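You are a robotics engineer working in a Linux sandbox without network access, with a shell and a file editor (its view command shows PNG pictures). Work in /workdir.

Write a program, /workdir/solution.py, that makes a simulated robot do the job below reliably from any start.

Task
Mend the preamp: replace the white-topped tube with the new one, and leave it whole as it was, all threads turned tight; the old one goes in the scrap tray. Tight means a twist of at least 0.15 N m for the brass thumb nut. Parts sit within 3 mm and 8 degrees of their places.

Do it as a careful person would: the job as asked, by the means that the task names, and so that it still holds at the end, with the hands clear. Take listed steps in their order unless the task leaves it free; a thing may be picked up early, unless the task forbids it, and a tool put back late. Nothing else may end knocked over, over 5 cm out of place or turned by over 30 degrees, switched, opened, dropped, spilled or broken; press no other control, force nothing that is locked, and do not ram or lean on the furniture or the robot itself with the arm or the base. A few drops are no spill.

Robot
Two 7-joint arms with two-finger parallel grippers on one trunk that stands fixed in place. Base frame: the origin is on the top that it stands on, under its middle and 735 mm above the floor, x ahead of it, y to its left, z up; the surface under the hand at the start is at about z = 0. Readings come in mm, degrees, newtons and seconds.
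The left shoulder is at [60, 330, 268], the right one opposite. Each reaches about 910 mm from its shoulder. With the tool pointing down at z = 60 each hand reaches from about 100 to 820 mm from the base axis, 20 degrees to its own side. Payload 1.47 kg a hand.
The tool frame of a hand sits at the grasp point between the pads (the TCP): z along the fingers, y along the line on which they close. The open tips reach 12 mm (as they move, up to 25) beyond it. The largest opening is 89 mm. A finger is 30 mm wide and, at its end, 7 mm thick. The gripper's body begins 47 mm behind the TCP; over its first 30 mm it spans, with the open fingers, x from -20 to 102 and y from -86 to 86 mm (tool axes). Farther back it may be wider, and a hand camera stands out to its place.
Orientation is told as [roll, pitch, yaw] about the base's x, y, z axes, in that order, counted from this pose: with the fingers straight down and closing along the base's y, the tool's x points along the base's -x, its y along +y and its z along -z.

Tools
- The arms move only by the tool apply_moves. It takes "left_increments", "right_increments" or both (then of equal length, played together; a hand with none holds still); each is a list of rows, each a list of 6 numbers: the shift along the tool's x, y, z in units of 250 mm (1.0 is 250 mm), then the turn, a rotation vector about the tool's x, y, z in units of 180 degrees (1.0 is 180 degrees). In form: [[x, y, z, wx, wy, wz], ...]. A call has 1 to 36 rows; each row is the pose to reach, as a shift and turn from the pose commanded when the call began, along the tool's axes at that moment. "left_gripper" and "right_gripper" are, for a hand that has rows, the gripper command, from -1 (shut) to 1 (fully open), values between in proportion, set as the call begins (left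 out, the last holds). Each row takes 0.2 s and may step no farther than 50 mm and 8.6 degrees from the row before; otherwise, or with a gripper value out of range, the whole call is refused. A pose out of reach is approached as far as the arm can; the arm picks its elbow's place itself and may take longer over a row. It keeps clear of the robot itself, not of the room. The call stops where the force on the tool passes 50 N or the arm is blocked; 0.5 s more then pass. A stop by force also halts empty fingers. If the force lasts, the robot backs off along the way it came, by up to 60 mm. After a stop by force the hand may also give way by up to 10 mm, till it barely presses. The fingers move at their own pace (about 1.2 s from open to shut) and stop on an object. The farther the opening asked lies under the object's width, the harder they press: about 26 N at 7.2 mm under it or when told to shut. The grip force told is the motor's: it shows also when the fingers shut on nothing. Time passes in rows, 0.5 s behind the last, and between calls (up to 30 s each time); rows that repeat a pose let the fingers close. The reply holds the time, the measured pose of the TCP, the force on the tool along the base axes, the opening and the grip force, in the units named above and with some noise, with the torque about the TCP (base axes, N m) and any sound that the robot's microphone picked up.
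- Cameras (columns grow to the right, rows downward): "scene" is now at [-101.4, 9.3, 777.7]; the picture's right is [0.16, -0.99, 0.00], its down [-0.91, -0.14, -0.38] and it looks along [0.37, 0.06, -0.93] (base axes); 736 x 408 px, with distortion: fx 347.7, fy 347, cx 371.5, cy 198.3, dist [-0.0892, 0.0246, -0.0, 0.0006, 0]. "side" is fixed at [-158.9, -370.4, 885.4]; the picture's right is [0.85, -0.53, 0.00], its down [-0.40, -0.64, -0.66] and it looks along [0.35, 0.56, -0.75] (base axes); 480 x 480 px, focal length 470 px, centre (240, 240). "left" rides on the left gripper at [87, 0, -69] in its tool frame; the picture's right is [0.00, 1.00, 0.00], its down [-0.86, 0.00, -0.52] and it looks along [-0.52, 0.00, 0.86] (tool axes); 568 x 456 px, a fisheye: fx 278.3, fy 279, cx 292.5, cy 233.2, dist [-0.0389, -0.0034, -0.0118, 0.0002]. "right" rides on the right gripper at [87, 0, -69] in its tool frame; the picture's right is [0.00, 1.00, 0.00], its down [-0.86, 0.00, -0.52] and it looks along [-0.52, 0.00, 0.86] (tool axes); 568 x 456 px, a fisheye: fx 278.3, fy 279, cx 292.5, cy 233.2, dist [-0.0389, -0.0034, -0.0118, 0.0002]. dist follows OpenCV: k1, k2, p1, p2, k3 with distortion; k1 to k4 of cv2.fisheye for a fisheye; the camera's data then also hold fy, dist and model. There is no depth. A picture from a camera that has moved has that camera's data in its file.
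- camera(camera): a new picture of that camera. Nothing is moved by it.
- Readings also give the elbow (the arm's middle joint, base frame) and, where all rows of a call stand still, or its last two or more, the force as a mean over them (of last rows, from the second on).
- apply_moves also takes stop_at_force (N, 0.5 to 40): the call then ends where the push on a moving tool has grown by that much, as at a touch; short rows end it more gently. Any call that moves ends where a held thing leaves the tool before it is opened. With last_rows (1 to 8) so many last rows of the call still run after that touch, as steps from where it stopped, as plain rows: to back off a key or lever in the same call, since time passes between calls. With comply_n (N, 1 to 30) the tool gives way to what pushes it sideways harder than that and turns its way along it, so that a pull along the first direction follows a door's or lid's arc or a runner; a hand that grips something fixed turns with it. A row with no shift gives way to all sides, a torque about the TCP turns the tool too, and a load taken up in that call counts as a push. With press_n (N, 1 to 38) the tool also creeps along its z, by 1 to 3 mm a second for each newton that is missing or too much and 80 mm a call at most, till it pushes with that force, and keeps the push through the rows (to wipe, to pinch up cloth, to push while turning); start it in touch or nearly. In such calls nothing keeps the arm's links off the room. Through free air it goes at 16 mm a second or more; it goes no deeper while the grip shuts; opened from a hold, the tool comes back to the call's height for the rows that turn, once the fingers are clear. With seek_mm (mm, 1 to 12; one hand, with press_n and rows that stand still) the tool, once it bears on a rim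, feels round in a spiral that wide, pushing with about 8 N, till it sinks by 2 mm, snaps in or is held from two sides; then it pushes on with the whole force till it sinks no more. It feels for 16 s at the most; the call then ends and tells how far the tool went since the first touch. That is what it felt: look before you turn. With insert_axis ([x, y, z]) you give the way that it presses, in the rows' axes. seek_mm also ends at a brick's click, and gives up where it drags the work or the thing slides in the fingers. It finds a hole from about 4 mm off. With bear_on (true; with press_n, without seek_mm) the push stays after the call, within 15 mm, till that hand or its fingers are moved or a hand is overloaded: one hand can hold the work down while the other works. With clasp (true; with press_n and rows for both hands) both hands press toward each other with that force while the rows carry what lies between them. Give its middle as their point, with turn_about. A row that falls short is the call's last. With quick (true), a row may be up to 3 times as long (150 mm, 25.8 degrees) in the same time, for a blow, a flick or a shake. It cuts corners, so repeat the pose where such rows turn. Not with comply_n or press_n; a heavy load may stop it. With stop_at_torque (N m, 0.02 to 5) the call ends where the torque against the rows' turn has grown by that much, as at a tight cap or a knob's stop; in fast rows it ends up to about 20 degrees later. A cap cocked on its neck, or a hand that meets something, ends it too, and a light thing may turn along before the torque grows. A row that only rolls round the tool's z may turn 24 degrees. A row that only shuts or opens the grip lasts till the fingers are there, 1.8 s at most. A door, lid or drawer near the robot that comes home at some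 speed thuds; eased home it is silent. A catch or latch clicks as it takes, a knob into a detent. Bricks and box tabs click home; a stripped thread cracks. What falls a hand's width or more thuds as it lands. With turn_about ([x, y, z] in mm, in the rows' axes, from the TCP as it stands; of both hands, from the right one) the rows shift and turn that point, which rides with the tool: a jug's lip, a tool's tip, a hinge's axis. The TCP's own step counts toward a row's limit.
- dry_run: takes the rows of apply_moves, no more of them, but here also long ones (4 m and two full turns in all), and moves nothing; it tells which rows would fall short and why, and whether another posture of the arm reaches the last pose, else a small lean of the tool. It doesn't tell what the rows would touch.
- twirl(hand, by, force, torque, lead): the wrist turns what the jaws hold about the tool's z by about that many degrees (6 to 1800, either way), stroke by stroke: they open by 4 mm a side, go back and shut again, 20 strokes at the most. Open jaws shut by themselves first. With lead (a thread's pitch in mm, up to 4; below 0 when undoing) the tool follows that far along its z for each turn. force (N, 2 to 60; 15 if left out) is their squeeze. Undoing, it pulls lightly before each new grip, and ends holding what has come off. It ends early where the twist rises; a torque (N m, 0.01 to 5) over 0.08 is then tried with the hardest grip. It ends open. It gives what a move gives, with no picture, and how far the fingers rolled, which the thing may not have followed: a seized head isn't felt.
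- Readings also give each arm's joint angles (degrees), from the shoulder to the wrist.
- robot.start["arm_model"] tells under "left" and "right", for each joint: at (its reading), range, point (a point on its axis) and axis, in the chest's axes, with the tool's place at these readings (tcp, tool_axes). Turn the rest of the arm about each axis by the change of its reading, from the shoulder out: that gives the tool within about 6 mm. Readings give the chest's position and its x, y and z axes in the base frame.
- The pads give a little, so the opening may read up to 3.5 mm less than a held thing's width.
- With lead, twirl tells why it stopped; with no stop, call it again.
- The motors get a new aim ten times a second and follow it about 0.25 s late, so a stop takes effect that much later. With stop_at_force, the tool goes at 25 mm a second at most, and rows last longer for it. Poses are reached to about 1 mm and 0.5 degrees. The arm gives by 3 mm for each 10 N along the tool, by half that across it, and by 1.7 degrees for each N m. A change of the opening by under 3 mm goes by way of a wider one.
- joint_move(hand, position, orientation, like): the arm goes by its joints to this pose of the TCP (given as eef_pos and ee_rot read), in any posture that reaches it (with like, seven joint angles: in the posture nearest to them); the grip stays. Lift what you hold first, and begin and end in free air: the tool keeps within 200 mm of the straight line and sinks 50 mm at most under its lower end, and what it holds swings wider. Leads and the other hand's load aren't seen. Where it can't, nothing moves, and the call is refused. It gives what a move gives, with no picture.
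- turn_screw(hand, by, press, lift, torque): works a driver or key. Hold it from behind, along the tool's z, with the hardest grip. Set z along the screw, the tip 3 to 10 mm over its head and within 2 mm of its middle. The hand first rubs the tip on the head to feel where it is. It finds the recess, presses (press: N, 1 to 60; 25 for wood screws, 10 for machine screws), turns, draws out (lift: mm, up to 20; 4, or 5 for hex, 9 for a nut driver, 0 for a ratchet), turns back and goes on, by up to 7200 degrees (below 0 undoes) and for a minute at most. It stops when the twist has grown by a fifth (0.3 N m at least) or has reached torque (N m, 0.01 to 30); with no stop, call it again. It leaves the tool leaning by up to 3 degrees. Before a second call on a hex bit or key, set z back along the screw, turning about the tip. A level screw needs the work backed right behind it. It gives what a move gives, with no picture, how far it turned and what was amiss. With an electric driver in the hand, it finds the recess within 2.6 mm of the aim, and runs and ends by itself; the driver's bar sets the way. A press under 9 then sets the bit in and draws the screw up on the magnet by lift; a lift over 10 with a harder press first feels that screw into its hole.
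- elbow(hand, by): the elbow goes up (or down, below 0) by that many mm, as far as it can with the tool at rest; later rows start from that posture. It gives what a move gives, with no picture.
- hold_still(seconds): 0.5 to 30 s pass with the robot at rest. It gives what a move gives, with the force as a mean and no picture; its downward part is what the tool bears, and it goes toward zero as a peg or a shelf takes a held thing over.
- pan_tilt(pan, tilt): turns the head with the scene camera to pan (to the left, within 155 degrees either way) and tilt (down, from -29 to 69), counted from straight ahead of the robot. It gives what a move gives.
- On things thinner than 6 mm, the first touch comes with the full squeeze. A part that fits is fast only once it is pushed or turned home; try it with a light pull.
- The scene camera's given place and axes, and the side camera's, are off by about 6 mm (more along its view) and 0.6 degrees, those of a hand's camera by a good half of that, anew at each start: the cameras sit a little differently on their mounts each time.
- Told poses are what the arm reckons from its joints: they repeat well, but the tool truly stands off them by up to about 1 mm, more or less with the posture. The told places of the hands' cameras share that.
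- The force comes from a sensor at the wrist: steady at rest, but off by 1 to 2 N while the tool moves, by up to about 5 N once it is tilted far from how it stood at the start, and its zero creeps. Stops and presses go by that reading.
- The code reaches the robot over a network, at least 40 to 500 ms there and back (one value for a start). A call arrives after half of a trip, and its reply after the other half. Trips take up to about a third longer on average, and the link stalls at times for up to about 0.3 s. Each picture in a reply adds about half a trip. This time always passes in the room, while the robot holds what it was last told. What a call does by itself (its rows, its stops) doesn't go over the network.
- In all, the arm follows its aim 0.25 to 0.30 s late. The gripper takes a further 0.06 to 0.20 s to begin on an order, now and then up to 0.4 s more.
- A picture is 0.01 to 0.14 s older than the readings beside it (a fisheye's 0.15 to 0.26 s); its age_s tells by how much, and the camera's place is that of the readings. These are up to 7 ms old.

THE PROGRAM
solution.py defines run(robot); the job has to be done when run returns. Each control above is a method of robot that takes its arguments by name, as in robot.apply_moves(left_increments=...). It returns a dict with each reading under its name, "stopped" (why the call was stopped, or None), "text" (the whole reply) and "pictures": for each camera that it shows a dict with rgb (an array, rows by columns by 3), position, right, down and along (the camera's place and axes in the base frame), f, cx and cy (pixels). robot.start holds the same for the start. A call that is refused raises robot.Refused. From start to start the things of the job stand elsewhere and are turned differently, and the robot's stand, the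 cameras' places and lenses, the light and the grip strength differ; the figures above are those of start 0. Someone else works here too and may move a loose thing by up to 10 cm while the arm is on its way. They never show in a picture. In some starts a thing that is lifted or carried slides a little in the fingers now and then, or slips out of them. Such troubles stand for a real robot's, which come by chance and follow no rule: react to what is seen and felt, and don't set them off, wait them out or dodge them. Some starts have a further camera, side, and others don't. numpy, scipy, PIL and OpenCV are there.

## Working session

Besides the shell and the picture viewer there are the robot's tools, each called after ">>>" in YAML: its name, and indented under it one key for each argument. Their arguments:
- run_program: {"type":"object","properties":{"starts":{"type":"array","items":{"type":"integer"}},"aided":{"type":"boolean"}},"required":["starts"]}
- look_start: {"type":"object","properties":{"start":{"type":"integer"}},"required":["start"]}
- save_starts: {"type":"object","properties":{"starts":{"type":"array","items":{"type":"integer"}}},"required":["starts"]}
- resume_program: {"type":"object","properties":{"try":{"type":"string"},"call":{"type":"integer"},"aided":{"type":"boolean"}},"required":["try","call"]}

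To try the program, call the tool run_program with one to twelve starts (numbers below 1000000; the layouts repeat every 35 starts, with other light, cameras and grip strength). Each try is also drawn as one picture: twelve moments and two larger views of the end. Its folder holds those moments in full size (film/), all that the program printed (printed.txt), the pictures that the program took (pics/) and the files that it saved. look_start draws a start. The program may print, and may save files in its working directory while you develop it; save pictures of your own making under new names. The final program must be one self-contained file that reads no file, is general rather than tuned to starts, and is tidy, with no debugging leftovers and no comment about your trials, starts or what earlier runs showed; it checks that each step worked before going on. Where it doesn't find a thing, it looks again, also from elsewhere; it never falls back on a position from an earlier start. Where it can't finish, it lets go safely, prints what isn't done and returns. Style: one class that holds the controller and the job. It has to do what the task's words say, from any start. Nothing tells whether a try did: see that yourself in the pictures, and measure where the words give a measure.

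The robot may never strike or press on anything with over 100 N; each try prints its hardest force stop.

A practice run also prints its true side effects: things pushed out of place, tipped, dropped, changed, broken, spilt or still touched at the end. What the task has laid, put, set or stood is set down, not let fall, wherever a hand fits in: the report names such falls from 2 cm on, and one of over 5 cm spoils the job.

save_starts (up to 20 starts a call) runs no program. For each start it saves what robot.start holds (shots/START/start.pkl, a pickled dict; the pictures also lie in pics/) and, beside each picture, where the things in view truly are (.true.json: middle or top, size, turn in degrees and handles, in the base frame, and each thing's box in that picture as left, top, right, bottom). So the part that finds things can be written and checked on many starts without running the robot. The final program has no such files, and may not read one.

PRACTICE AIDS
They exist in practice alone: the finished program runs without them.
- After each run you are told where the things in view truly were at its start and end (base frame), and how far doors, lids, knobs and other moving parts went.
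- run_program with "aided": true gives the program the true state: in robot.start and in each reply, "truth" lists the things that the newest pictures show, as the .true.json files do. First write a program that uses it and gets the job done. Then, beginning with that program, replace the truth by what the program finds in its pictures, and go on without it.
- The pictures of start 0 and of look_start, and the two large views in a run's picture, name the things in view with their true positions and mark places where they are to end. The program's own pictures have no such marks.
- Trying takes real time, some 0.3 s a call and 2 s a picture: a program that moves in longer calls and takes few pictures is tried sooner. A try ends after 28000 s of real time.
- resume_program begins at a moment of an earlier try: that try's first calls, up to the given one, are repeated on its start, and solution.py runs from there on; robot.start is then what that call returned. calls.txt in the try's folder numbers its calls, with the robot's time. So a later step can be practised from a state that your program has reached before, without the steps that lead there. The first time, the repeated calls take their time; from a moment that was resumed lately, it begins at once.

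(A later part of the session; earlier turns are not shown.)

>>> run_program:
  starts: [0,1,2,6,10,11,13,18,19,22,24,34]
  aided: true

```text
start 0: the program ran to its end; ended at 51 s after 28 calls; force stops 0; side effects: none; picture: runs/014_start0/film.png
truly, at the start (base frame, mm): tube cage middle [195.0, 150.0, 81.0], turned -90.0 degrees; tube middle [195.0, 176.0, 77.0], turned -90.0 degrees; tube middle [87.0, 220.0, 37.0], turned 159.0 degrees; brass thumb nut middle [195.0, 218.0, 129.0], turned -90.0 degrees; brass thumb nut middle [195.0, 82.0, 129.0], turned -90.0 degrees; white-topped tube middle [195.0, 124.0, 77.0], turned -90.0 degrees; scrap tray top [229.0, -220.0, 4.0], turned -89.0 degrees; teal band t-shirt middle [405.0, 572.0, 36.0], its own corners (two of the hem, then the upper outer ends) [[326.0, 572.0, 2.0], [398.0, 583.0, 2.0], [452.0, 479.0, 1.0], [350.0, 655.0, 1.0]], the middle of its top edge [487.0, 559.0, 5.0], 19% lying open; preamp leaflet middle [511.0, 132.0, 133.0], turned -94.0 degrees; tube preamp middle [219.0, 150.0, 72.0], turned -90.0 degrees; preamp board middle [225.0, 150.0, 12.0], turned -90.0 degrees
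truly, at the end (base frame, mm): tube cage middle [195.0, 150.0, 81.0], turned -90.0 degrees; tube middle [195.0, 176.0, 77.0], turned -90.0 degrees; tube middle [87.0, 220.0, 37.0], turned 159.0 degrees; brass thumb nut middle [195.0, 218.0, 129.0], turned -90.0 degrees; brass thumb nut middle [195.0, 82.0, 129.0], turned -90.0 degrees; white-topped tube middle [195.0, 124.0, 77.0], turned -90.0 degrees; scrap tray top [229.0, -220.0, 4.0], turned -89.0 degrees; tube preamp middle [219.0, 150.0, 72.0], turned -90.0 degrees; preamp board middle [225.0, 150.0, 12.0], turned -90.0 degrees; preamp leaflet middle [511.0, 132.0, 133.0], turned -94.0 degrees; scrap tray middle [229.0, -220.0, 14.0], turned -89.0 degrees
move right [ 300 -100  330] -> [299.8, -99.9, 330.2] [0.0, 0.0, -0.1] F [-0.1, 0.4, -0.2] w 88.8 0.0 stop None t 2.0
move left [325. 350. 290.] -> [324.2, 349.8, 289.8] [0.3, -0.1, -0.2] F [-0.5, -0.2, -0.3] w 88.8 0.1 stop None t 4.2
move left [295. 480. 290.] -> [294.6, 480.5, 289.7] [0.0, 0.2, 90.1] F [-0.1, 0.0, -0.4] w 88.8 0.0 stop None t 8.8
move left [255. 420. 290.] -> [280.0, 457.1, 290.0] [-0.1, 0.1, 124.4] F [-0.2, -0.1, -0.2] w 88.8 0.1 stop None t 11.8
move left [305. 340. 290.] -> [279.7, 457.4, 289.9] [0.0, 0.2, 124.5] F [-0.2, 0.1, -0.1] w 88.8 0.0 stop None t 13.8
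time: 19.2 | left_eef_pos: [-468.4, 576.0, 160.4] | left_ee_rot: [0.0, -0.1, -25.0] | left_force: [-0.2, 0.1, -0.2] | left_moment: [-0.03, -0.01, 0.0] | left_grip_width: 88.8 | left_grasp_force: 0.1 | left_joint angles: [-152.0, 25.1, -3.6, 94.9, 1.7, 60.2, -1.2]
move right [205.  90. 260.] -> [204.2, 90.0, 260.1] [-0.1, 0.1, 0.0] F [0.2, 0.0, -0.6] w 88.8 0.1 stop None t 22.5
move right [235. 140. 210.] -> [235.9, 140.1, 210.7] [0.1, 0.0, 40.1] F [0.1, -0.1, -0.1] w 88.8 0.0 stop None t 25.6
move right [230.4 145.  210.4] -> [230.5, 144.5, 210.2] [-0.1, -0.2, -25.0] F [0.1, 0.6, -0.1] w 88.8 0.1 stop None t 29.4
move right [225. 150. 210.] -> [224.5, 150.7, 209.8] [0.0, 0.0, -90.3] F [0.1, 0.4, -0.2] w 88.8 0.1 stop None t 32.4
move right [195. 150. 210.] -> [195.0, 149.3, 210.4] [-0.3, -0.2, -179.9] F [-0.1, 0.5, 0.2] w 88.8 0.0 stop None t 36.6
move right [225. 130. 260.] -> [225.5, 129.9, 260.7] [-0.1, 0.1, 110.3] F [-0.2, -0.2, -0.2] w 88.8 0.0 stop None t 40.5
move right [150. 160. 200.] -> [149.9, 160.1, 199.0] [0.0, -0.1, 109.8] F [-0.1, -0.1, -0.1] w 88.8 0.1 stop None t 43.0
move right [150. 160. 200.] -> [149.8, 160.0, 200.0] [0.1, -0.1, -179.9] F [-0.6, -0.3, -0.3] w 88.8 0.1 stop None t 47.0
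move right [150. 160. 200.] -> [150.1, 160.0, 199.7] [0.1, -0.1, -120.2] F [0.0, 0.5, -0.1] w 88.8 0.0 stop None t 50.4

start 1: the program ran to its end; ended at 36 s after 29 calls; force stops 0; side effects: none; picture: runs/014_start1/film.png
truly, at the start (base frame, mm): tube cage middle [195.0, 150.0, 81.0], turned -90.0 degrees; tube middle [195.0, 176.0, 77.0], turned -90.0 degrees; tube middle [223.0, 383.0, 46.0], turned 158.0 degrees; brass thumb nut middle [195.0, 218.0, 129.0], turned -90.0 degrees; brass thumb nut middle [195.0, 82.0, 129.0], turned -90.0 degrees; white-topped tube middle [195.0, 124.0, 77.0], turned -90.0 degrees; scrap tray top [229.0, -198.0, 4.0], turned -108.0 degrees; preamp leaflet middle [495.0, 104.0, 133.0], turned -75.0 degrees; teal band t-shirt middle [405.0, 572.0, 36.0], its own corners (two of the hem, then the upper outer ends) [[326.0, 572.0, 2.0], [398.0, 583.0, 2.0], [452.0, 479.0, 1.0], [350.0, 655.0, 1.0]], the middle of its top edge [487.0, 559.0, 5.0], 19% lying open; tube preamp middle [219.0, 150.0, 72.0], turned -90.0 degrees; preamp board middle [225.0, 150.0, 12.0], turned -90.0 degrees; orange band t-shirt middle [395.0, -272.0, 36.0], its own corners (two of the hem, then the upper outer ends) [[474.0, -273.0, 2.0], [402.0, -283.0, 2.0], [348.0, -180.0, 1.0], [450.0, -355.0, 1.0]], the middle of its top edge [313.0, -259.0, 5.0], 19% lying open
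truly, at the end (base frame, mm): tube cage middle [195.0, 150.0, 81.0], turned -90.0 degrees; tube middle [195.0, 176.0, 77.0], turned -90.0 degrees; tube middle [223.0, 383.0, 46.0], turned 158.0 degrees; brass thumb nut middle [195.0, 218.0, 129.0], turned -90.0 degrees; brass thumb nut middle [195.0, 82.0, 129.0], turned -90.0 degrees; white-topped tube middle [195.0, 124.0, 77.0], turned -90.0 degrees; scrap tray top [229.0, -198.0, 4.0], turned -108.0 degrees; tube preamp middle [219.0, 150.0, 72.0], turned -90.0 degrees; preamp board middle [225.0, 150.0, 12.0], turned -90.0 degrees; preamp leaflet middle [495.0, 104.0, 133.0], turned -75.0 degrees; scrap tray middle [229.0, -198.0, 14.0], turned -108.0 degrees
move right [ 300 -100  330] -> [300.1, -99.8, 329.7] [0.1, 0.0, 0.0] F [-0.2, 0.5, 0.0] w 88.7 0.0 stop None t 2.2
move left [325. 350. 290.] -> [324.8, 350.6, 289.7] [0.1, -0.1, -0.1] F [0.0, 0.4, -0.1] w 88.7 0.1 stop None t 3.4
move left [295. 480. 290.] -> [295.0, 479.7, 290.3] [0.0, 0.1, 90.1] F [0.0, 0.4, 0.2] w 88.7 0.0 stop None t 6.9
move left [255. 420. 290.] -> [279.5, 457.1, 290.1] [0.1, -0.1, 124.2] F [-0.2, 0.6, 0.3] w 88.7 0.0 stop None t 8.7
move left [305. 340. 290.] -> [279.5, 457.1, 290.2] [0.1, 0.0, 124.2] F [0.1, 0.4, 0.0] w 88.7 0.0 stop None t 9.7
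move left [283.8 383.  170. ] -> [279.5, 457.1, 290.1] [0.1, 0.0, 124.2] F [0.0, 0.2, 0.0] w 88.7 0.1 stop None t 10.7
move left [283.8 383.  170. ] -> [279.5, 457.1, 290.1] [0.1, 0.0, 124.2] F [0.1, 0.4, 0.0] w 88.7 0.1 stop None t 11.8
move left [283.8 383.  170. ] -> [279.2, 442.4, 267.2] [0.1, 0.1, 121.3] F [0.2, 0.5, -0.1] w 88.7 0.1 stop None t 13.0
move left [283.8 383.  300. ] -> [279.6, 437.3, 270.5] [0.0, 0.1, 121.3] F [0.1, 0.3, -0.1] w 88.7 0.0 stop None t 14.1
time: 18.3 | left_eef_pos: [-468.1, 576.4, 159.7] | left_ee_rot: [-0.2, -0.1, -25.0] | left_force: [0.8, 0.2, -0.4] | left_moment: [-0.02, 0.1, 0.0] | left_grip_width: 88.7 | left_grasp_force: 0.0 | left_joint angles: [-152.2, 25.2, -3.3, 94.9, 1.4, 60.1, -0.9]
move right [205.  90. 260.] -> [205.8, 89.2, 260.3] [0.0, 0.0, 0.0] F [-0.2, 0.1, -0.1] w 88.7 0.0 stop None t 21.3
move right [235. 140. 210.] -> [234.6, 140.8, 209.8] [0.1, -0.1, 40.1] F [-0.6, -0.1, 0.0] w 88.7 0.1 stop None t 23.5
move right [229.8 145.4 209.9] -> [229.1, 146.1, 210.0] [0.0, -0.1, -25.0] F [-0.6, -0.1, 0.2] w 88.7 0.0 stop None t 26.9
move right [225. 150. 210.] -> [225.7, 149.8, 211.1] [0.0, -0.1, -90.2] F [-0.6, 0.4, 0.3] w 88.7 0.1 stop None t 29.6
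move right [195. 150. 210.] -> [194.3, 149.5, 209.6] [-0.1, -0.1, 180.0] F [-0.2, 0.0, 0.3] w 88.7 0.1 stop None t 32.8
move right [225. 130. 260.] -> [225.3, 130.2, 259.9] [-0.1, -0.1, 110.1] F [-0.3, 0.1, 0.2] w 88.7 0.0 stop None t 35.6

start 2: the program ran to its end; ended at 36 s after 29 calls; force stops 0; side effects: none; picture: runs/014_start2/film.png
truly, at the start (base frame, mm): tube cage middle [245.0, 200.0, 81.0], turned -90.0 degrees; tube middle [245.0, 226.0, 77.0], turned -90.0 degrees; tube middle [338.0, 330.0, 36.0], turned -170.0 degrees; brass thumb nut middle [245.0, 268.0, 129.0], turned -90.0 degrees; brass thumb nut middle [245.0, 132.0, 129.0], turned -90.0 degrees; white-topped tube middle [245.0, 174.0, 77.0], turned -90.0 degrees; scrap tray top [239.0, -235.0, 4.0], turned -82.0 degrees; preamp leaflet middle [529.0, 218.0, 133.0], turned -96.0 degrees; orange band t-shirt middle [445.0, -222.0, 36.0], its own corners (two of the hem, then the upper outer ends) [[524.0, -223.0, 2.0], [452.0, -233.0, 2.0], [398.0, -130.0, 1.0], [500.0, -305.0, 1.0]], the middle of its top edge [363.0, -209.0, 5.0], 19% lying open; teal band t-shirt middle [455.0, 622.0, 36.0], its own corners (two of the hem, then the upper outer ends) [[376.0, 622.0, 2.0], [448.0, 633.0, 2.0], [502.0, 529.0, 1.0], [400.0, 705.0, 1.0]], the middle of its top edge [537.0, 609.0, 5.0], 19% lying open; tube preamp middle [269.0, 200.0, 72.0], turned -90.0 degrees; preamp board middle [275.0, 200.0, 12.0], turned -90.0 degrees
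truly, at the end (base frame, mm): tube cage middle [245.0, 200.0, 81.0], turned -90.0 degrees; tube middle [245.0, 226.0, 77.0], turned -90.0 degrees; tube middle [338.0, 330.0, 36.0], turned -170.0 degrees; brass thumb nut middle [245.0, 268.0, 129.0], turned -90.0 degrees; brass thumb nut middle [245.0, 132.0, 129.0], turned -90.0 degrees; white-topped tube middle [245.0, 174.0, 77.0], turned -90.0 degrees; scrap tray top [239.0, -235.0, 4.0], turned -82.0 degrees; tube preamp middle [269.0, 200.0, 72.0], turned -90.0 degrees; preamp board middle [275.0, 200.0, 12.0], turned -90.0 degrees; preamp leaflet middle [529.0, 218.0, 133.0], turned -96.0 degrees
move right [ 300 -100  330] -> [299.8, -100.3, 329.3] [0.1, -0.2, -0.1] F [0.0, 0.0, 0.5] w 88.8 0.1 stop None t 1.9
move left [375. 400. 290.] -> [375.0, 400.3, 289.9] [0.0, 0.1, -0.1] F [-0.1, 0.2, 0.0] w 88.8 0.1 stop None t 3.4
move left [345. 530. 290.] -> [344.5, 530.1, 289.8] [0.2, -0.2, 90.2] F [-0.1, 0.0, -0.2] w 88.8 0.0 stop None t 7.0
move left [305. 470. 290.] -> [336.1, 516.7, 290.0] [0.0, 0.1, 110.1] F [0.2, 0.3, -0.4] w 88.8 0.1 stop None t 8.8
move left [355. 390. 290.] -> [336.1, 516.6, 290.1] [0.0, 0.1, 110.1] F [0.1, 0.0, -0.2] w 88.8 0.0 stop None t 10.0
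move left [338. 330. 170.] -> [336.1, 516.6, 290.1] [0.0, 0.1, 110.1] F [0.1, 0.1, -0.1] w 88.8 0.1 stop None t 11.2
move left [338. 330. 170.] -> [336.1, 516.6, 290.1] [0.0, 0.1, 110.1] F [0.1, 0.3, -0.2] w 88.8 0.1 stop None t 12.3
move left [338. 330. 170.] -> [336.1, 516.6, 290.1] [0.0, 0.1, 110.1] F [0.1, 0.1, -0.2] w 88.8 0.0 stop None t 13.5
move left [338. 330. 300.] -> [336.1, 516.6, 290.1] [0.0, 0.1, 110.1] F [0.0, -0.2, -0.4] w 88.8 0.1 stop None t 14.7
time: 19.1 | left_eef_pos: [-468.0, 576.6, 160.1] | left_ee_rot: [-0.2, 0.0, -24.9] | left_force: [-0.3, -0.1, -0.4] | left_moment: [0.03, -0.04, 0.01] | left_grip_width: 88.8 | left_grasp_force: 0.0 | left_joint angles: [-152.7, 25.0, -2.6, 95.0, 1.1, 59.9, -0.6]
move right [255. 140. 260.] -> [254.2, 140.4, 260.8] [-0.1, 0.0, 0.0] F [-0.3, -0.1, 0.3] w 88.8 0.0 stop None t 21.7
move right [285. 190. 210.] -> [284.6, 190.3, 210.1] [0.1, 0.2, 40.2] F [-0.2, 0.0, 0.3] w 88.8 0.1 stop None t 23.8
move right [279.8 195.2 210. ] -> [280.1, 194.8, 209.7] [0.3, -0.1, -25.1] F [-0.2, 0.1, 0.0] w 88.8 0.0 stop None t 26.6
move right [275. 200. 210.] -> [274.6, 199.6, 209.8] [0.1, -0.1, -90.1] F [0.0, 0.3, 0.0] w 88.8 0.1 stop None t 29.1
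move right [245. 200. 210.] -> [245.5, 199.7, 210.7] [0.0, -0.3, -179.9] F [-0.2, -0.1, 0.1] w 88.8 0.1 stop None t 32.5
move right [275. 180. 260.] -> [274.5, 179.9, 259.6] [-0.2, -0.1, 109.9] F [-0.1, -0.1, 0.0] w 88.8 0.1 stop None t 35.5

start 6: the program ran to its end; ended at 35 s after 29 calls; force stops 0; side effects: none; picture: runs/014_start6/film.png
truly, at the start (base frame, mm): tube cage middle [195.0, 150.0, 81.0], turned -90.0 degrees; tube middle [240.0, 283.0, 35.0], turned -54.0 degrees; brass thumb nut middle [195.0, 218.0, 129.0], turned -90.0 degrees; brass thumb nut middle [195.0, 82.0, 129.0], turned -90.0 degrees; scrap tray top [221.0, -213.0, 4.0], turned -86.0 degrees; teal band t-shirt middle [405.0, 572.0, 36.0], its own corners (two of the hem, then the upper outer ends) [[326.0, 572.0, 2.0], [398.0, 583.0, 2.0], [452.0, 479.0, 1.0], [350.0, 655.0, 1.0]], the middle of its top edge [487.0, 559.0, 5.0], 19% lying open; preamp leaflet middle [491.0, 109.0, 133.0], turned -89.0 degrees; tube preamp middle [219.0, 150.0, 72.0], turned -90.0 degrees; preamp board middle [225.0, 150.0, 12.0], turned -90.0 degrees
truly, at the end (base frame, mm): tube cage middle [195.0, 150.0, 81.0], turned -90.0 degrees; tube middle [240.0, 283.0, 35.0], turned -54.0 degrees; brass thumb nut middle [195.0, 218.0, 129.0], turned -90.0 degrees; brass thumb nut middle [195.0, 82.0, 129.0], turned -90.0 degrees; white-topped tube middle [195.0, 124.0, 77.0], turned -90.0 degrees; scrap tray top [221.0, -213.0, 4.0], turned -86.0 degrees; tube preamp middle [219.0, 150.0, 72.0], turned -90.0 degrees; preamp board middle [225.0, 150.0, 12.0], turned -90.0 degrees; preamp leaflet middle [491.0, 109.0, 133.0], turned -89.0 degrees; scrap tray middle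 [221.0, -213.0, 14.0], turned -86.0 degrees
move right [ 300 -100  330] -> [299.9, -99.5, 330.0] [0.0, 0.0, 0.0] F [0.6, 0.1, 0.1] w 88.9 0.1 stop None t 1.8
move left [325. 350. 290.] -> [324.6, 350.4, 289.6] [0.1, 0.0, -0.1] F [-0.2, -0.1, -0.1] w 88.9 0.1 stop None t 3.3
move left [295. 480. 290.] -> [295.0, 480.2, 290.4] [0.0, 0.1, 90.4] F [0.2, -0.3, 0.0] w 88.9 0.1 stop None t 6.7
move left [255. 420. 290.] -> [279.4, 457.1, 290.6] [0.1, 0.0, 124.6] F [0.2, -0.1, -0.2] w 88.9 0.0 stop None t 8.8
move left [305. 340. 290.] -> [279.4, 457.0, 290.6] [0.1, 0.0, 124.6] F [0.2, -0.1, 0.0] w 88.9 0.1 stop None t 9.9
move left [285.1 283.  170. ] -> [279.4, 457.0, 290.6] [0.1, 0.0, 124.6] F [0.2, -0.1, 0.0] w 88.9 0.1 stop None t 10.9
move left [285.1 283.  170. ] -> [279.4, 457.0, 290.6] [0.1, 0.0, 124.6] F [0.3, -0.1, -0.1] w 88.9 0.1 stop None t 12.0
move left [285.1 283.  170. ] -> [279.5, 456.1, 289.4] [0.1, 0.0, 124.6] F [0.1, -0.1, 0.1] w 88.9 0.0 stop None t 13.1
move left [285.1 283.  300. ] -> [279.5, 456.1, 289.5] [0.1, 0.0, 124.6] F [0.1, -0.1, 0.1] w 88.9 0.1 stop None t 14.1
time: 18.4 | left_eef_pos: [-468.7, 575.4, 160.3] | left_ee_rot: [0.1, 0.0, -25.1] | left_force: [-0.1, 0.0, 0.3] | left_moment: [0.0, -0.02, 0.0] | left_grip_width: 88.9 | left_grasp_force: 0.1 | left_joint angles: [-151.5, 25.1, -4.3, 94.9, 2.2, 60.1, -1.6]
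move right [205.  90. 260.] -> [205.0, 90.4, 260.1] [-0.1, 0.0, 0.0] F [0.5, -0.4, 0.8] w 88.9 0.1 stop None t 20.7
move right [235. 140. 210.] -> [234.9, 140.4, 210.4] [0.0, -0.1, 40.4] F [0.4, -0.3, 0.4] w 88.9 0.2 stop None t 22.8
move right [230.  145.2 210.2] -> [229.7, 144.1, 209.8] [-0.1, -0.2, -25.4] F [0.4, 0.1, 0.2] w 88.9 0.0 stop None t 25.4
move right [225. 150. 210.] -> [225.7, 150.0, 209.8] [-0.2, 0.2, -89.9] F [0.3, 0.0, 0.1] w 88.9 0.1 stop None t 27.9
move right [195. 150. 210.] -> [194.9, 150.5, 210.4] [0.1, 0.2, 179.7] F [0.3, 0.2, -0.1] w 88.9 0.0 stop None t 31.4
move right [225. 130. 260.] -> [225.3, 129.9, 260.2] [0.1, -0.3, 110.2] F [0.4, -0.2, 0.0] w 88.9 0.1 stop None t 34.4

start 10: the program ran to its end; ended at 39 s after 29 calls; force stops 0; side effects: none; picture: runs/014_start10/film.png
truly, at the start (base frame, mm): tube cage middle [245.0, 250.0, 81.0], turned -90.0 degrees; tube middle [245.0, 276.0, 77.0], turned -90.0 degrees; tube middle [331.0, 598.0, 15.0], turned 66.0 degrees; brass thumb nut middle [245.0, 318.0, 129.0], turned -90.0 degrees; brass thumb nut middle [245.0, 182.0, 129.0], turned -90.0 degrees; white-topped tube middle [245.0, 224.0, 77.0], turned -90.0 degrees; scrap tray top [244.0, -194.0, 4.0], turned -109.0 degrees; orange band t-shirt middle [445.0, -172.0, 36.0], its own corners (two of the hem, then the upper outer ends) [[524.0, -173.0, 2.0], [452.0, -183.0, 2.0], [398.0, -80.0, 1.0], [500.0, -255.0, 1.0]], the middle of its top edge [363.0, -159.0, 5.0], 19% lying open; preamp leaflet middle [544.0, 217.0, 133.0], turned -86.0 degrees; teal band t-shirt middle [455.0, 672.0, 36.0], its own corners (two of the hem, then the upper outer ends) [[376.0, 672.0, 2.0], [448.0, 683.0, 2.0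], [502.0, 579.0, 1.0], [400.0, 755.0, 1.0]], the middle of its top edge [537.0, 659.0, 5.0], 19% lying open; scrap tray middle [244.0, -194.0, 14.0], turned -109.0 degrees; tube preamp middle [269.0, 250.0, 72.0], turned -90.0 degrees
truly, at the end (base frame, mm): tube cage middle [245.0, 250.0, 81.0], turned -90.0 degrees; tube middle [245.0, 276.0, 77.0], turned -90.0 degrees; tube middle [331.0, 598.0, 15.0], turned 66.0 degrees; brass thumb nut middle [245.0, 318.0, 129.0], turned -90.0 degrees; brass thumb nut middle [245.0, 182.0, 129.0], turned -90.0 degrees; white-topped tube middle [245.0, 224.0, 77.0], turned -90.0 degrees; scrap tray top [244.0, -194.0, 4.0], turned -109.0 degrees; tube preamp middle [269.0, 250.0, 72.0], turned -90.0 degrees; preamp board middle [275.0, 250.0, 12.0], turned -90.0 degrees; preamp leaflet middle [544.0, 217.0, 133.0], turned -86.0 degrees
move right [ 300 -100  330] -> [299.8, -99.4, 329.9] [0.0, 0.0, 0.0] F [0.1, 0.1, 0.4] w 88.8 0.1 stop None t 1.9
move left [375. 450. 290.] -> [374.7, 449.7, 289.6] [0.1, 0.2, -0.1] F [-0.1, -0.2, 0.0] w 88.8 0.1 stop None t 3.5
move left [345. 580. 290.] -> [345.2, 580.8, 290.2] [-0.2, -0.2, 90.0] F [0.3, 0.3, 0.2] w 88.8 0.1 stop None t 7.2
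move left [305. 520. 290.] -> [334.7, 567.5, 290.0] [0.1, 0.1, 108.3] F [0.0, -0.1, -0.1] w 88.8 0.1 stop None t 9.1
move left [355. 440. 290.] -> [334.0, 566.5, 289.9] [0.0, 0.2, 108.8] F [-0.1, 0.1, 0.2] w 88.8 0.0 stop None t 10.4
move left [331. 598. 170.] -> [333.0, 566.1, 290.1] [0.0, 0.2, 108.8] F [-0.1, 0.1, 0.2] w 88.8 0.2 stop None t 11.7
move left [331. 598. 170.] -> [332.2, 565.9, 289.9] [0.1, 0.2, 109.3] F [0.0, 0.2, -0.2] w 88.8 0.0 stop None t 13.1
move left [331. 598. 170.] -> [329.9, 571.1, 270.0] [0.1, 0.2, 109.3] F [0.0, -0.1, 0.2] w 88.8 0.0 stop None t 14.4
move left [331. 598. 300.] -> [328.8, 583.9, 284.7] [0.1, 0.2, 108.8] F [0.1, -0.1, -0.1] w 88.8 0.1 stop None t 15.9
time: 20.7 | left_eef_pos: [-468.4, 576.3, 160.4] | left_ee_rot: [-0.2, 0.0, -24.9] | left_force: [0.2, 0.1, 0.2] | left_moment: [-0.02, 0.02, 0.01] | left_grip_width: 88.8 | left_grasp_force: 0.1 | left_joint angles: [-151.8, 25.1, -3.7, 95.0, 1.6, 59.9, -0.9]
move right [255. 190. 260.] -> [255.2, 189.8, 260.1] [-0.2, 0.1, 0.0] F [-0.2, 0.1, 0.1] w 88.8 0.0 stop None t 23.6
move right [285. 240. 210.] -> [285.7, 240.2, 210.2] [0.2, -0.2, 39.9] F [0.4, -0.4, 0.4] w 88.8 0.0 stop None t 26.0
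move right [280.4 245.1 210.1] -> [279.8, 245.3, 209.4] [0.0, -0.1, -24.9] F [0.3, 0.3, 0.2] w 88.8 0.1 stop None t 28.9
move right [275. 250. 210.] -> [275.1, 249.1, 210.1] [0.2, -0.2, -89.9] F [0.5, 0.1, 0.0] w 88.8 0.1 stop None t 31.5
move right [245. 250. 210.] -> [245.4, 250.4, 210.1] [-0.1, -0.1, 179.8] F [-0.1, -0.2, 0.0] w 88.8 0.0 stop None t 35.2
move right [275. 230. 260.] -> [274.4, 230.6, 260.1] [-0.3, -0.2, 110.2] F [0.2, 0.0, 0.3] w 88.8 0.0 stop None t 38.3

start 11: the program ran to its end; ended at 38 s after 28 calls; force stops 0; side effects: none; picture: runs/014_start11/film.png
truly, at the start (base frame, mm): tube cage middle [245.0, 200.0, 81.0], turned -90.0 degrees; tube middle [245.0, 226.0, 77.0], turned -90.0 degrees; tube middle [151.0, 142.0, 37.0], turned 58.0 degrees; brass thumb nut middle [245.0, 268.0, 129.0], turned -90.0 degrees; brass thumb nut middle [245.0, 132.0, 129.0], turned -90.0 degrees; white-topped tube middle [245.0, 174.0, 77.0], turned -90.0 degrees; scrap tray top [254.0, -232.0, 4.0], turned -78.0 degrees; preamp leaflet middle [486.0, 250.0, 133.0], turned -89.0 degrees; tube preamp middle [269.0, 200.0, 72.0], turned -90.0 degrees; preamp board middle [275.0, 200.0, 12.0], turned -90.0 degrees; orange band t-shirt middle [445.0, -222.0, 36.0], its own corners (two of the hem, then the upper outer ends) [[524.0, -223.0, 2.0], [452.0, -233.0, 2.0], [398.0, -130.0, 1.0], [500.0, -305.0, 1.0]], the middle of its top edge [363.0, -209.0, 5.0], 19% lying open; teal band t-shirt middle [455.0, 622.0, 36.0], its own corners (two of the hem, then the upper outer ends) [[376.0, 622.0, 2.0], [448.0, 633.0, 2.0], [502.0, 529.0, 1.0], [400.0, 705.0, 1.0]], the middle of its top edge [537.0, 609.0, 5.0], 19% lying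 open
truly, at the end (base frame, mm): tube cage middle [245.0, 200.0, 81.0], turned -90.0 degrees; tube middle [245.0, 226.0, 77.0], turned -90.0 degrees; tube middle [151.0, 142.0, 37.0], turned 58.0 degrees; brass thumb nut middle [245.0, 268.0, 129.0], turned -90.0 degrees; brass thumb nut middle [245.0, 132.0, 129.0], turned -90.0 degrees; white-topped tube middle [245.0, 174.0, 77.0], turned -90.0 degrees; scrap tray top [254.0, -232.0, 4.0], turned -78.0 degrees; tube preamp middle [269.0, 200.0, 72.0], turned -90.0 degrees; preamp board middle [275.0, 200.0, 12.0], turned -90.0 degrees; preamp leaflet middle [486.0, 250.0, 133.0], turned -89.0 degrees; scrap tray middle [254.0, -232.0, 14.0], turned -78.0 degrees
move right [ 300 -100  330] -> [300.1, -100.2, 329.1] [0.2, 0.0, -0.1] F [0.0, -0.2, 0.4] w 88.9 0.0 stop None t 1.9
move left [375. 400. 290.] -> [374.8, 399.5, 289.1] [0.0, 0.3, -0.1] F [0.3, 0.1, 0.1] w 88.9 0.0 stop None t 3.5
move left [345. 530. 290.] -> [344.9, 531.0, 290.7] [-0.2, -0.2, 90.4] F [0.3, 0.0, 0.3] w 88.9 0.0 stop None t 7.0
move left [305. 470. 290.] -> [336.3, 517.0, 289.8] [-0.3, 0.3, 109.9] F [0.3, 0.1, 0.0] w 88.9 0.1 stop None t 8.5
move left [355. 390. 290.] -> [336.4, 516.9, 289.9] [-0.4, 0.3, 109.9] F [0.7, 0.3, 0.1] w 88.9 0.1 stop None t 9.5
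time: 14.1 | left_eef_pos: [-468.3, 575.4, 159.9] | left_ee_rot: [0.0, 0.0, -25.0] | left_force: [0.7, 0.1, -0.4] | left_moment: [-0.01, 0.09, 0.01] | left_grip_width: 88.9 | left_grasp_force: 0.1 | left_joint angles: [-151.3, 25.0, -4.6, 95.1, 2.2, 60.0, -1.6]
move right [255. 140. 260.] -> [254.9, 138.6, 260.3] [0.0, 0.0, -0.1] F [-0.2, -0.4, 0.2] w 88.9 0.0 stop None t 17.3
move right [285. 190. 210.] -> [284.0, 190.5, 210.0] [-0.1, 0.0, 40.4] F [0.0, 0.0, 0.6] w 88.9 0.1 stop None t 19.2
move right [279.5 195.2 210. ] -> [279.8, 195.2, 209.4] [-0.2, 0.1, -25.3] F [-0.3, -0.5, -0.1] w 88.9 0.1 stop None t 21.8
move right [275. 200. 210.] -> [275.4, 199.7, 210.6] [0.1, 0.0, -90.1] F [0.5, 0.0, -0.2] w 88.9 0.1 stop None t 24.3
move right [245. 200. 210.] -> [244.1, 200.8, 209.4] [-0.2, 0.2, -179.8] F [0.3, -0.1, 0.4] w 88.9 0.0 stop None t 28.4
move right [275. 180. 260.] -> [275.5, 179.9, 260.4] [-0.2, -0.2, 110.2] F [0.1, -0.2, 0.3] w 88.9 0.1 stop None t 31.1
move right [151. 142. 200.] -> [149.9, 142.2, 200.9] [0.1, 0.1, 109.9] F [0.3, -0.4, 0.3] w 88.9 0.1 stop None t 32.9
move right [151. 142. 200.] -> [151.8, 142.3, 199.7] [0.2, 0.1, -179.9] F [-0.1, -0.3, 0.0] w 88.9 0.1 stop None t 35.7
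move right [151. 142. 200.] -> [151.7, 141.6, 199.6] [-0.1, -0.1, -120.1] F [0.1, 0.0, 0.4] w 88.9 0.0 stop None t 38.1

start 13: the program ran to its end; ended at 33 s after 29 calls; force stops 0; side effects: none; picture: runs/014_start13/film.png
truly, at the start (base frame, mm): tube cage middle [245.0, 200.0, 81.0], turned -90.0 degrees; tube middle [245.0, 226.0, 77.0], turned -90.0 degrees; tube middle [193.0, 337.0, 46.0], turned 69.0 degrees; brass thumb nut middle [245.0, 268.0, 129.0], turned -90.0 degrees; brass thumb nut middle [245.0, 132.0, 129.0], turned -90.0 degrees; white-topped tube middle [245.0, 174.0, 77.0], turned -90.0 degrees; scrap tray top [280.0, -236.0, 4.0], turned -85.0 degrees; preamp leaflet middle [547.0, 204.0, 133.0], turned -82.0 degrees; teal band t-shirt middle [455.0, 622.0, 36.0], its own corners (two of the hem, then the upper outer ends) [[376.0, 622.0, 2.0], [448.0, 633.0, 2.0], [502.0, 529.0, 1.0], [400.0, 705.0, 1.0]], the middle of its top edge [537.0, 609.0, 5.0], 19% lying open; orange band t-shirt middle [445.0, -222.0, 36.0], its own corners (two of the hem, then the upper outer ends) [[524.0, -222.0, 2.0], [452.0, -233.0, 2.0], [398.0, -129.0, 1.0], [500.0, -305.0, 1.0]], the middle of its top edge [363.0, -209.0, 5.0], 19% lying open; tube preamp middle [269.0, 200.0, 72.0], turned -90.0 degrees; preamp board middle [275.0, 200.0, 12.0], turned -90.0 degrees; scrap tray middle [280.0, -236.0, 14.0], turned -85.0 degrees
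truly, at the end (base frame, mm): tube cage middle [244.0, 199.0, 81.0], turned -90.0 degrees; tube middle [244.0, 225.0, 77.0], turned -90.0 degrees; tube middle [192.0, 336.0, 46.0], turned 69.0 degrees; brass thumb nut middle [244.0, 267.0, 129.0], turned -95.0 degrees; brass thumb nut middle [244.0, 131.0, 129.0], turned -90.0 degrees; white-topped tube middle [244.0, 173.0, 77.0], turned -90.0 degrees; scrap tray top [280.0, -236.0, 4.0], turned -85.0 degrees; tube preamp middle [268.0, 199.0, 72.0], turned -90.0 degrees; preamp board middle [275.0, 199.0, 12.0], turned -90.0 degrees; preamp leaflet middle [547.0, 204.0, 133.0], turned -82.0 degrees
move right [ 300 -100  330] -> [300.0, -100.1, 329.5] [0.1, -0.1, 0.0] F [0.1, 0.1, 0.4] w 88.8 0.1 stop None t 1.9
move left [375. 400. 290.] -> [374.8, 400.5, 290.3] [0.1, -0.2, 0.0] F [0.4, -0.1, -0.4] w 88.8 0.0 stop None t 3.3
move left [345. 530. 290.] -> [345.7, 529.7, 289.4] [0.1, 0.1, 90.1] F [-0.2, -0.1, -0.3] w 88.8 0.0 stop None t 6.6
move left [305. 470. 290.] -> [336.1, 516.4, 289.3] [0.2, 0.0, 110.2] F [0.2, -0.3, 0.1] w 88.8 0.0 stop None t 8.1
move left [355. 390. 290.] -> [336.1, 516.2, 289.3] [0.2, 0.0, 110.2] F [-0.1, 0.1, 0.0] w 88.8 0.1 stop None t 9.1
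move left [289.9 337.  170. ] -> [336.1, 516.2, 289.3] [0.2, 0.0, 110.2] F [0.2, -0.1, 0.2] w 88.8 0.1 stop None t 10.0
move left [289.9 337.  170. ] -> [336.1, 516.2, 289.3] [0.2, 0.0, 110.2] F [0.1, 0.0, 0.2] w 88.8 0.0 stop None t 10.9
move left [289.9 337.  170. ] -> [329.0, 490.7, 272.4] [0.2, 0.0, 110.2] F [-0.2, 0.2, 0.0] w 88.8 0.1 stop None t 12.1
move left [289.9 337.  300. ] -> [325.3, 480.3, 276.0] [-0.2, 0.2, 110.4] F [0.1, 0.4, -0.3] w 88.8 0.1 stop stopped in row 2 (left hand): the arm was blocked; the commanded pose is now the measured one t 13.1
time: 17.5 | left_eef_pos: [-468.4, 576.0, 160.3] | left_ee_rot: [0.0, -0.1, -25.1] | left_force: [0.0, 0.0, 0.0] | left_moment: [0.0, 0.01, 0.02] | left_grip_width: 88.8 | left_grasp_force: 0.0 | left_joint angles: [-152.8, 25.1, -2.6, 94.9, 1.3, 60.1, -0.9] | the left upper arm leant on something, up to 8 N | stops so far: 1
move right [255. 140. 260.] -> [254.8, 140.6, 260.1] [-0.1, 0.0, 0.0] F [0.1, -0.1, 0.4] w 88.8 0.0 stop None t 19.9
move right [285. 190. 210.] -> [284.9, 190.0, 209.9] [-0.2, -0.2, 40.0] F [0.2, 0.1, 0.1] w 88.8 0.0 stop None t 21.8
move right [280. 195. 210.] -> [279.9, 194.8, 210.3] [0.0, 0.2, -25.2] F [0.1, -0.2, 0.5] w 88.8 0.0 stop None t 24.3
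move right [275. 200. 210.] -> [275.9, 199.5, 209.6] [-0.2, -0.3, -90.0] F [0.2, -0.1, 0.0] w 88.8 0.1 stop None t 26.8
move right [245. 200. 210.] -> [244.8, 199.7, 210.1] [-0.1, 0.1, -179.9] F [0.0, -0.1, 0.4] w 88.8 0.0 stop None t 30.1
move right [275. 180. 260.] -> [274.8, 179.9, 259.9] [-0.3, -0.4, 109.8] F [0.2, -0.1, -0.1] w 88.8 0.1 stop None t 32.8

start 18: the program ran to its end; ended at 35 s after 29 calls; force stops 0; side effects: none; picture: runs/014_start18/film.png
truly, at the start (base frame, mm): tube cage middle [195.0, 150.0, 81.0], turned -90.0 degrees; tube middle [195.0, 176.0, 77.0], turned -90.0 degrees; tube middle [209.0, 291.0, 23.0], turned -39.0 degrees; brass thumb nut middle [195.0, 218.0, 129.0], turned -90.0 degrees; brass thumb nut middle [195.0, 82.0, 129.0], turned -90.0 degrees; white-topped tube middle [195.0, 124.0, 77.0], turned -90.0 degrees; scrap tray top [223.0, -291.0, 4.0], turned -96.0 degrees; preamp leaflet middle [505.0, 98.0, 133.0], turned -89.0 degrees; teal band t-shirt middle [405.0, 572.0, 36.0], its own corners (two of the hem, then the upper outer ends) [[326.0, 572.0, 2.0], [398.0, 583.0, 2.0], [452.0, 479.0, 1.0], [350.0, 655.0, 1.0]], the middle of its top edge [487.0, 559.0, 5.0], 19% lying open; tube preamp middle [219.0, 150.0, 72.0], turned -90.0 degrees; orange band t-shirt middle [395.0, -272.0, 36.0], its own corners (two of the hem, then the upper outer ends) [[474.0, -272.0, 2.0], [402.0, -283.0, 2.0], [348.0, -179.0, 1.0], [450.0, -355.0, 1.0]], the middle of its top edge [313.0, -259.0, 5.0], 19% lying open; preamp board middle [225.0, 150.0, 12.0], turned -90.0 degrees
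truly, at the end (base frame, mm): tube cage middle [195.0, 150.0, 81.0], turned -90.0 degrees; tube middle [195.0, 176.0, 77.0], turned -90.0 degrees; tube middle [209.0, 291.0, 23.0], turned -39.0 degrees; brass thumb nut middle [195.0, 218.0, 129.0], turned -90.0 degrees; brass thumb nut middle [195.0, 82.0, 129.0], turned -90.0 degrees; white-topped tube middle [195.0, 124.0, 77.0], turned -90.0 degrees; scrap tray top [223.0, -291.0, 4.0], turned -96.0 degrees; tube preamp middle [219.0, 150.0, 72.0], turned -90.0 degrees; preamp board middle [225.0, 150.0, 12.0], turned -90.0 degrees; preamp leaflet middle [505.0, 98.0, 133.0], turned -89.0 degrees
move right [ 300 -100  330] -> [299.5, -100.3, 329.9] [0.1, -0.1, 0.0] F [0.6, -0.2, 0.6] w 88.7 0.0 stop None t 1.9
move left [325. 350. 290.] -> [324.4, 349.5, 289.9] [0.2, 0.0, 0.0] F [0.2, 0.5, -0.1] w 88.7 0.0 stop None t 3.7
move left [295. 480. 290.] -> [295.6, 481.1, 290.4] [0.1, -0.1, 90.2] F [0.2, 0.1, 0.1] w 88.7 0.0 stop None t 7.2
move left [255. 420. 290.] -> [280.1, 456.9, 289.2] [0.2, 0.0, 124.5] F [-0.1, 0.4, 0.4] w 88.7 0.1 stop None t 9.2
move left [305. 340. 290.] -> [280.0, 456.9, 289.2] [0.2, 0.1, 124.5] F [-0.1, 0.2, 0.2] w 88.7 0.0 stop None t 10.3
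move left [286.7 291.  170. ] -> [280.1, 456.9, 289.2] [0.2, 0.1, 124.5] F [-0.2, 0.0, 0.3] w 88.7 0.0 stop None t 11.4
move left [286.7 291.  170. ] -> [280.1, 456.9, 289.2] [0.2, 0.1, 124.5] F [0.1, 0.4, 0.3] w 88.7 0.1 stop None t 12.5
move left [286.7 291.  170. ] -> [280.3, 455.6, 289.3] [0.2, 0.1, 124.5] F [0.0, 0.3, 0.3] w 88.7 0.1 stop None t 13.6
move left [286.7 291.  300. ] -> [280.3, 455.7, 289.3] [0.2, 0.1, 124.5] F [0.0, 0.5, -0.2] w 88.7 0.0 stop None t 14.7
time: 19.0 | left_eef_pos: [-468.2, 576.3, 160.0] | left_ee_rot: [0.1, 0.0, -25.0] | left_force: [0.0, 0.0, 0.2] | left_moment: [0.0, 0.0, 0.0] | left_grip_width: 88.7 | left_grasp_force: 0.0 | left_joint angles: [-151.1, 25.1, -4.7, 95.0, 2.4, 60.0, -1.6]
move right [205.  90. 260.] -> [204.9, 90.6, 260.1] [-0.1, 0.0, 0.0] F [-0.3, 0.2, 0.4] w 88.7 0.0 stop None t 21.4
move right [235. 140. 210.] -> [235.3, 139.6, 210.7] [0.0, 0.2, 39.8] F [0.1, -0.2, 0.0] w 88.7 0.1 stop None t 23.5
move right [230.2 144.8 210.4] -> [229.8, 144.7, 209.6] [0.1, 0.1, -24.9] F [0.0, 0.0, 0.4] w 88.7 0.0 stop None t 26.2
move right [225. 150. 210.] -> [225.1, 149.9, 209.8] [0.0, 0.0, -89.9] F [-0.1, 0.0, 0.2] w 88.7 0.0 stop None t 28.6
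move right [195. 150. 210.] -> [195.7, 150.5, 210.0] [0.0, 0.2, 179.9] F [0.0, 0.2, -0.1] w 88.7 0.1 stop None t 32.1
move right [225. 130. 260.] -> [225.1, 129.4, 261.0] [-0.2, -0.1, 109.9] F [-0.2, 0.5, -0.1] w 88.7 0.1 stop None t 35.0

start 19: the program ran to its end; ended at 39 s after 29 calls; force stops 0; side effects: none; picture: runs/014_start19/film.png
truly, at the start (base frame, mm): tube cage middle [245.0, 200.0, 81.0], turned -90.0 degrees; tube middle [245.0, 226.0, 77.0], turned -90.0 degrees; tube middle [175.0, 349.0, 37.0], turned -117.0 degrees; brass thumb nut middle [245.0, 268.0, 129.0], turned -90.0 degrees; brass thumb nut middle [245.0, 132.0, 129.0], turned -90.0 degrees; white-topped tube middle [245.0, 174.0, 77.0], turned -90.0 degrees; scrap tray top [232.0, -238.0, 4.0], turned -109.0 degrees; teal band t-shirt middle [455.0, 622.0, 36.0], its own corners (two of the hem, then the upper outer ends) [[376.0, 622.0, 2.0], [448.0, 633.0, 2.0], [502.0, 529.0, 1.0], [400.0, 705.0, 1.0]], the middle of its top edge [537.0, 609.0, 5.0], 19% lying open; preamp leaflet middle [510.0, 232.0, 133.0], turned -84.0 degrees; tube preamp middle [269.0, 200.0, 72.0], turned -90.0 degrees; preamp board middle [275.0, 200.0, 12.0], turned -90.0 degrees; orange band t-shirt middle [445.0, -222.0, 36.0], its own corners (two of the hem, then the upper outer ends) [[524.0, -223.0, 2.0], [452.0, -233.0, 2.0], [398.0, -130.0, 1.0], [500.0, -305.0, 1.0]], the middle of its top edge [363.0, -209.0, 5.0], 19% lying open
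truly, at the end (base frame, mm): tube cage middle [245.0, 199.0, 81.0], turned -90.0 degrees; tube middle [245.0, 225.0, 77.0], turned -90.0 degrees; tube middle [175.0, 349.0, 37.0], turned -117.0 degrees; brass thumb nut middle [245.0, 267.0, 129.0], turned -95.0 degrees; brass thumb nut middle [245.0, 131.0, 129.0], turned -90.0 degrees; white-topped tube middle [245.0, 173.0, 77.0], turned -90.0 degrees; scrap tray top [232.0, -238.0, 4.0], turned -109.0 degrees; tube preamp middle [269.0, 199.0, 72.0], turned -90.0 degrees; preamp board middle [275.0, 199.0, 12.0], turned -90.0 degrees; preamp leaflet middle [510.0, 232.0, 133.0], turned -84.0 degrees
move right [ 300 -100  330] -> [300.0, -100.2, 329.7] [0.0, -0.1, 0.0] F [0.4, 0.0, 0.1] w 88.8 0.1 stop None t 2.0
move left [375. 400. 290.] -> [375.0, 400.4, 289.9] [0.1, 0.0, 0.0] F [0.7, -0.2, 0.2] w 88.8 0.1 stop None t 3.8
move left [345. 530. 290.] -> [344.8, 530.9, 290.3] [0.0, -0.2, 90.1] F [0.1, 0.1, -0.2] w 88.8 0.0 stop None t 7.4
move left [305. 470. 290.] -> [335.9, 516.8, 290.0] [0.2, 0.2, 109.7] F [0.6, 0.0, 0.1] w 88.8 0.0 stop None t 9.3
move left [355. 390. 290.] -> [335.9, 516.7, 290.0] [0.2, 0.3, 109.7] F [0.5, 0.0, 0.0] w 88.8 0.1 stop None t 10.5
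move left [289.2 349.  170. ] -> [335.9, 516.7, 290.0] [0.2, 0.3, 109.7] F [0.4, -0.1, 0.0] w 88.8 0.0 stop None t 11.8
move left [289.2 349.  170. ] -> [335.9, 516.7, 290.0] [0.2, 0.3, 109.7] F [0.5, -0.1, 0.1] w 88.8 0.2 stop None t 13.1
move left [289.2 349.  170. ] -> [328.3, 490.3, 272.1] [-0.4, 0.4, 110.0] F [0.8, -0.2, 0.3] w 88.8 0.1 stop stopped in row 3 (left hand): the arm was blocked (upper arm on something outside); the commanded pose is now the measured one t 14.6
move left [289.2 349.  300. ] -> [324.5, 480.8, 276.1] [-1.0, 0.5, 110.2] F [0.7, 0.2, 0.3] w 88.8 0.0 stop stopped in row 2 (left hand): the arm was blocked (upper arm on something outside); the commanded pose is now the measured one t 16.0
time: 20.3 | left_eef_pos: [-468.3, 576.2, 160.3] | left_ee_rot: [0.1, -0.1, -24.8] | left_force: [0.5, -0.2, 0.4] | left_moment: [0.04, 0.07, 0.02] | left_grip_width: 88.8 | left_grasp_force: 0.1 | left_joint angles: [-152.8, 25.1, -2.7, 94.8, 1.4, 60.2, -0.8] | the left upper arm leant on something, up to 13 N | stops so far: 2
move right [255. 140. 260.] -> [256.1, 139.3, 261.1] [0.0, 0.0, 0.0] F [-0.1, -0.3, 0.4] w 88.8 0.1 stop None t 23.8
move right [285. 190. 210.] -> [284.6, 190.0, 209.3] [-0.3, -0.1, 40.1] F [0.3, -0.2, 0.3] w 88.8 0.1 stop None t 26.9
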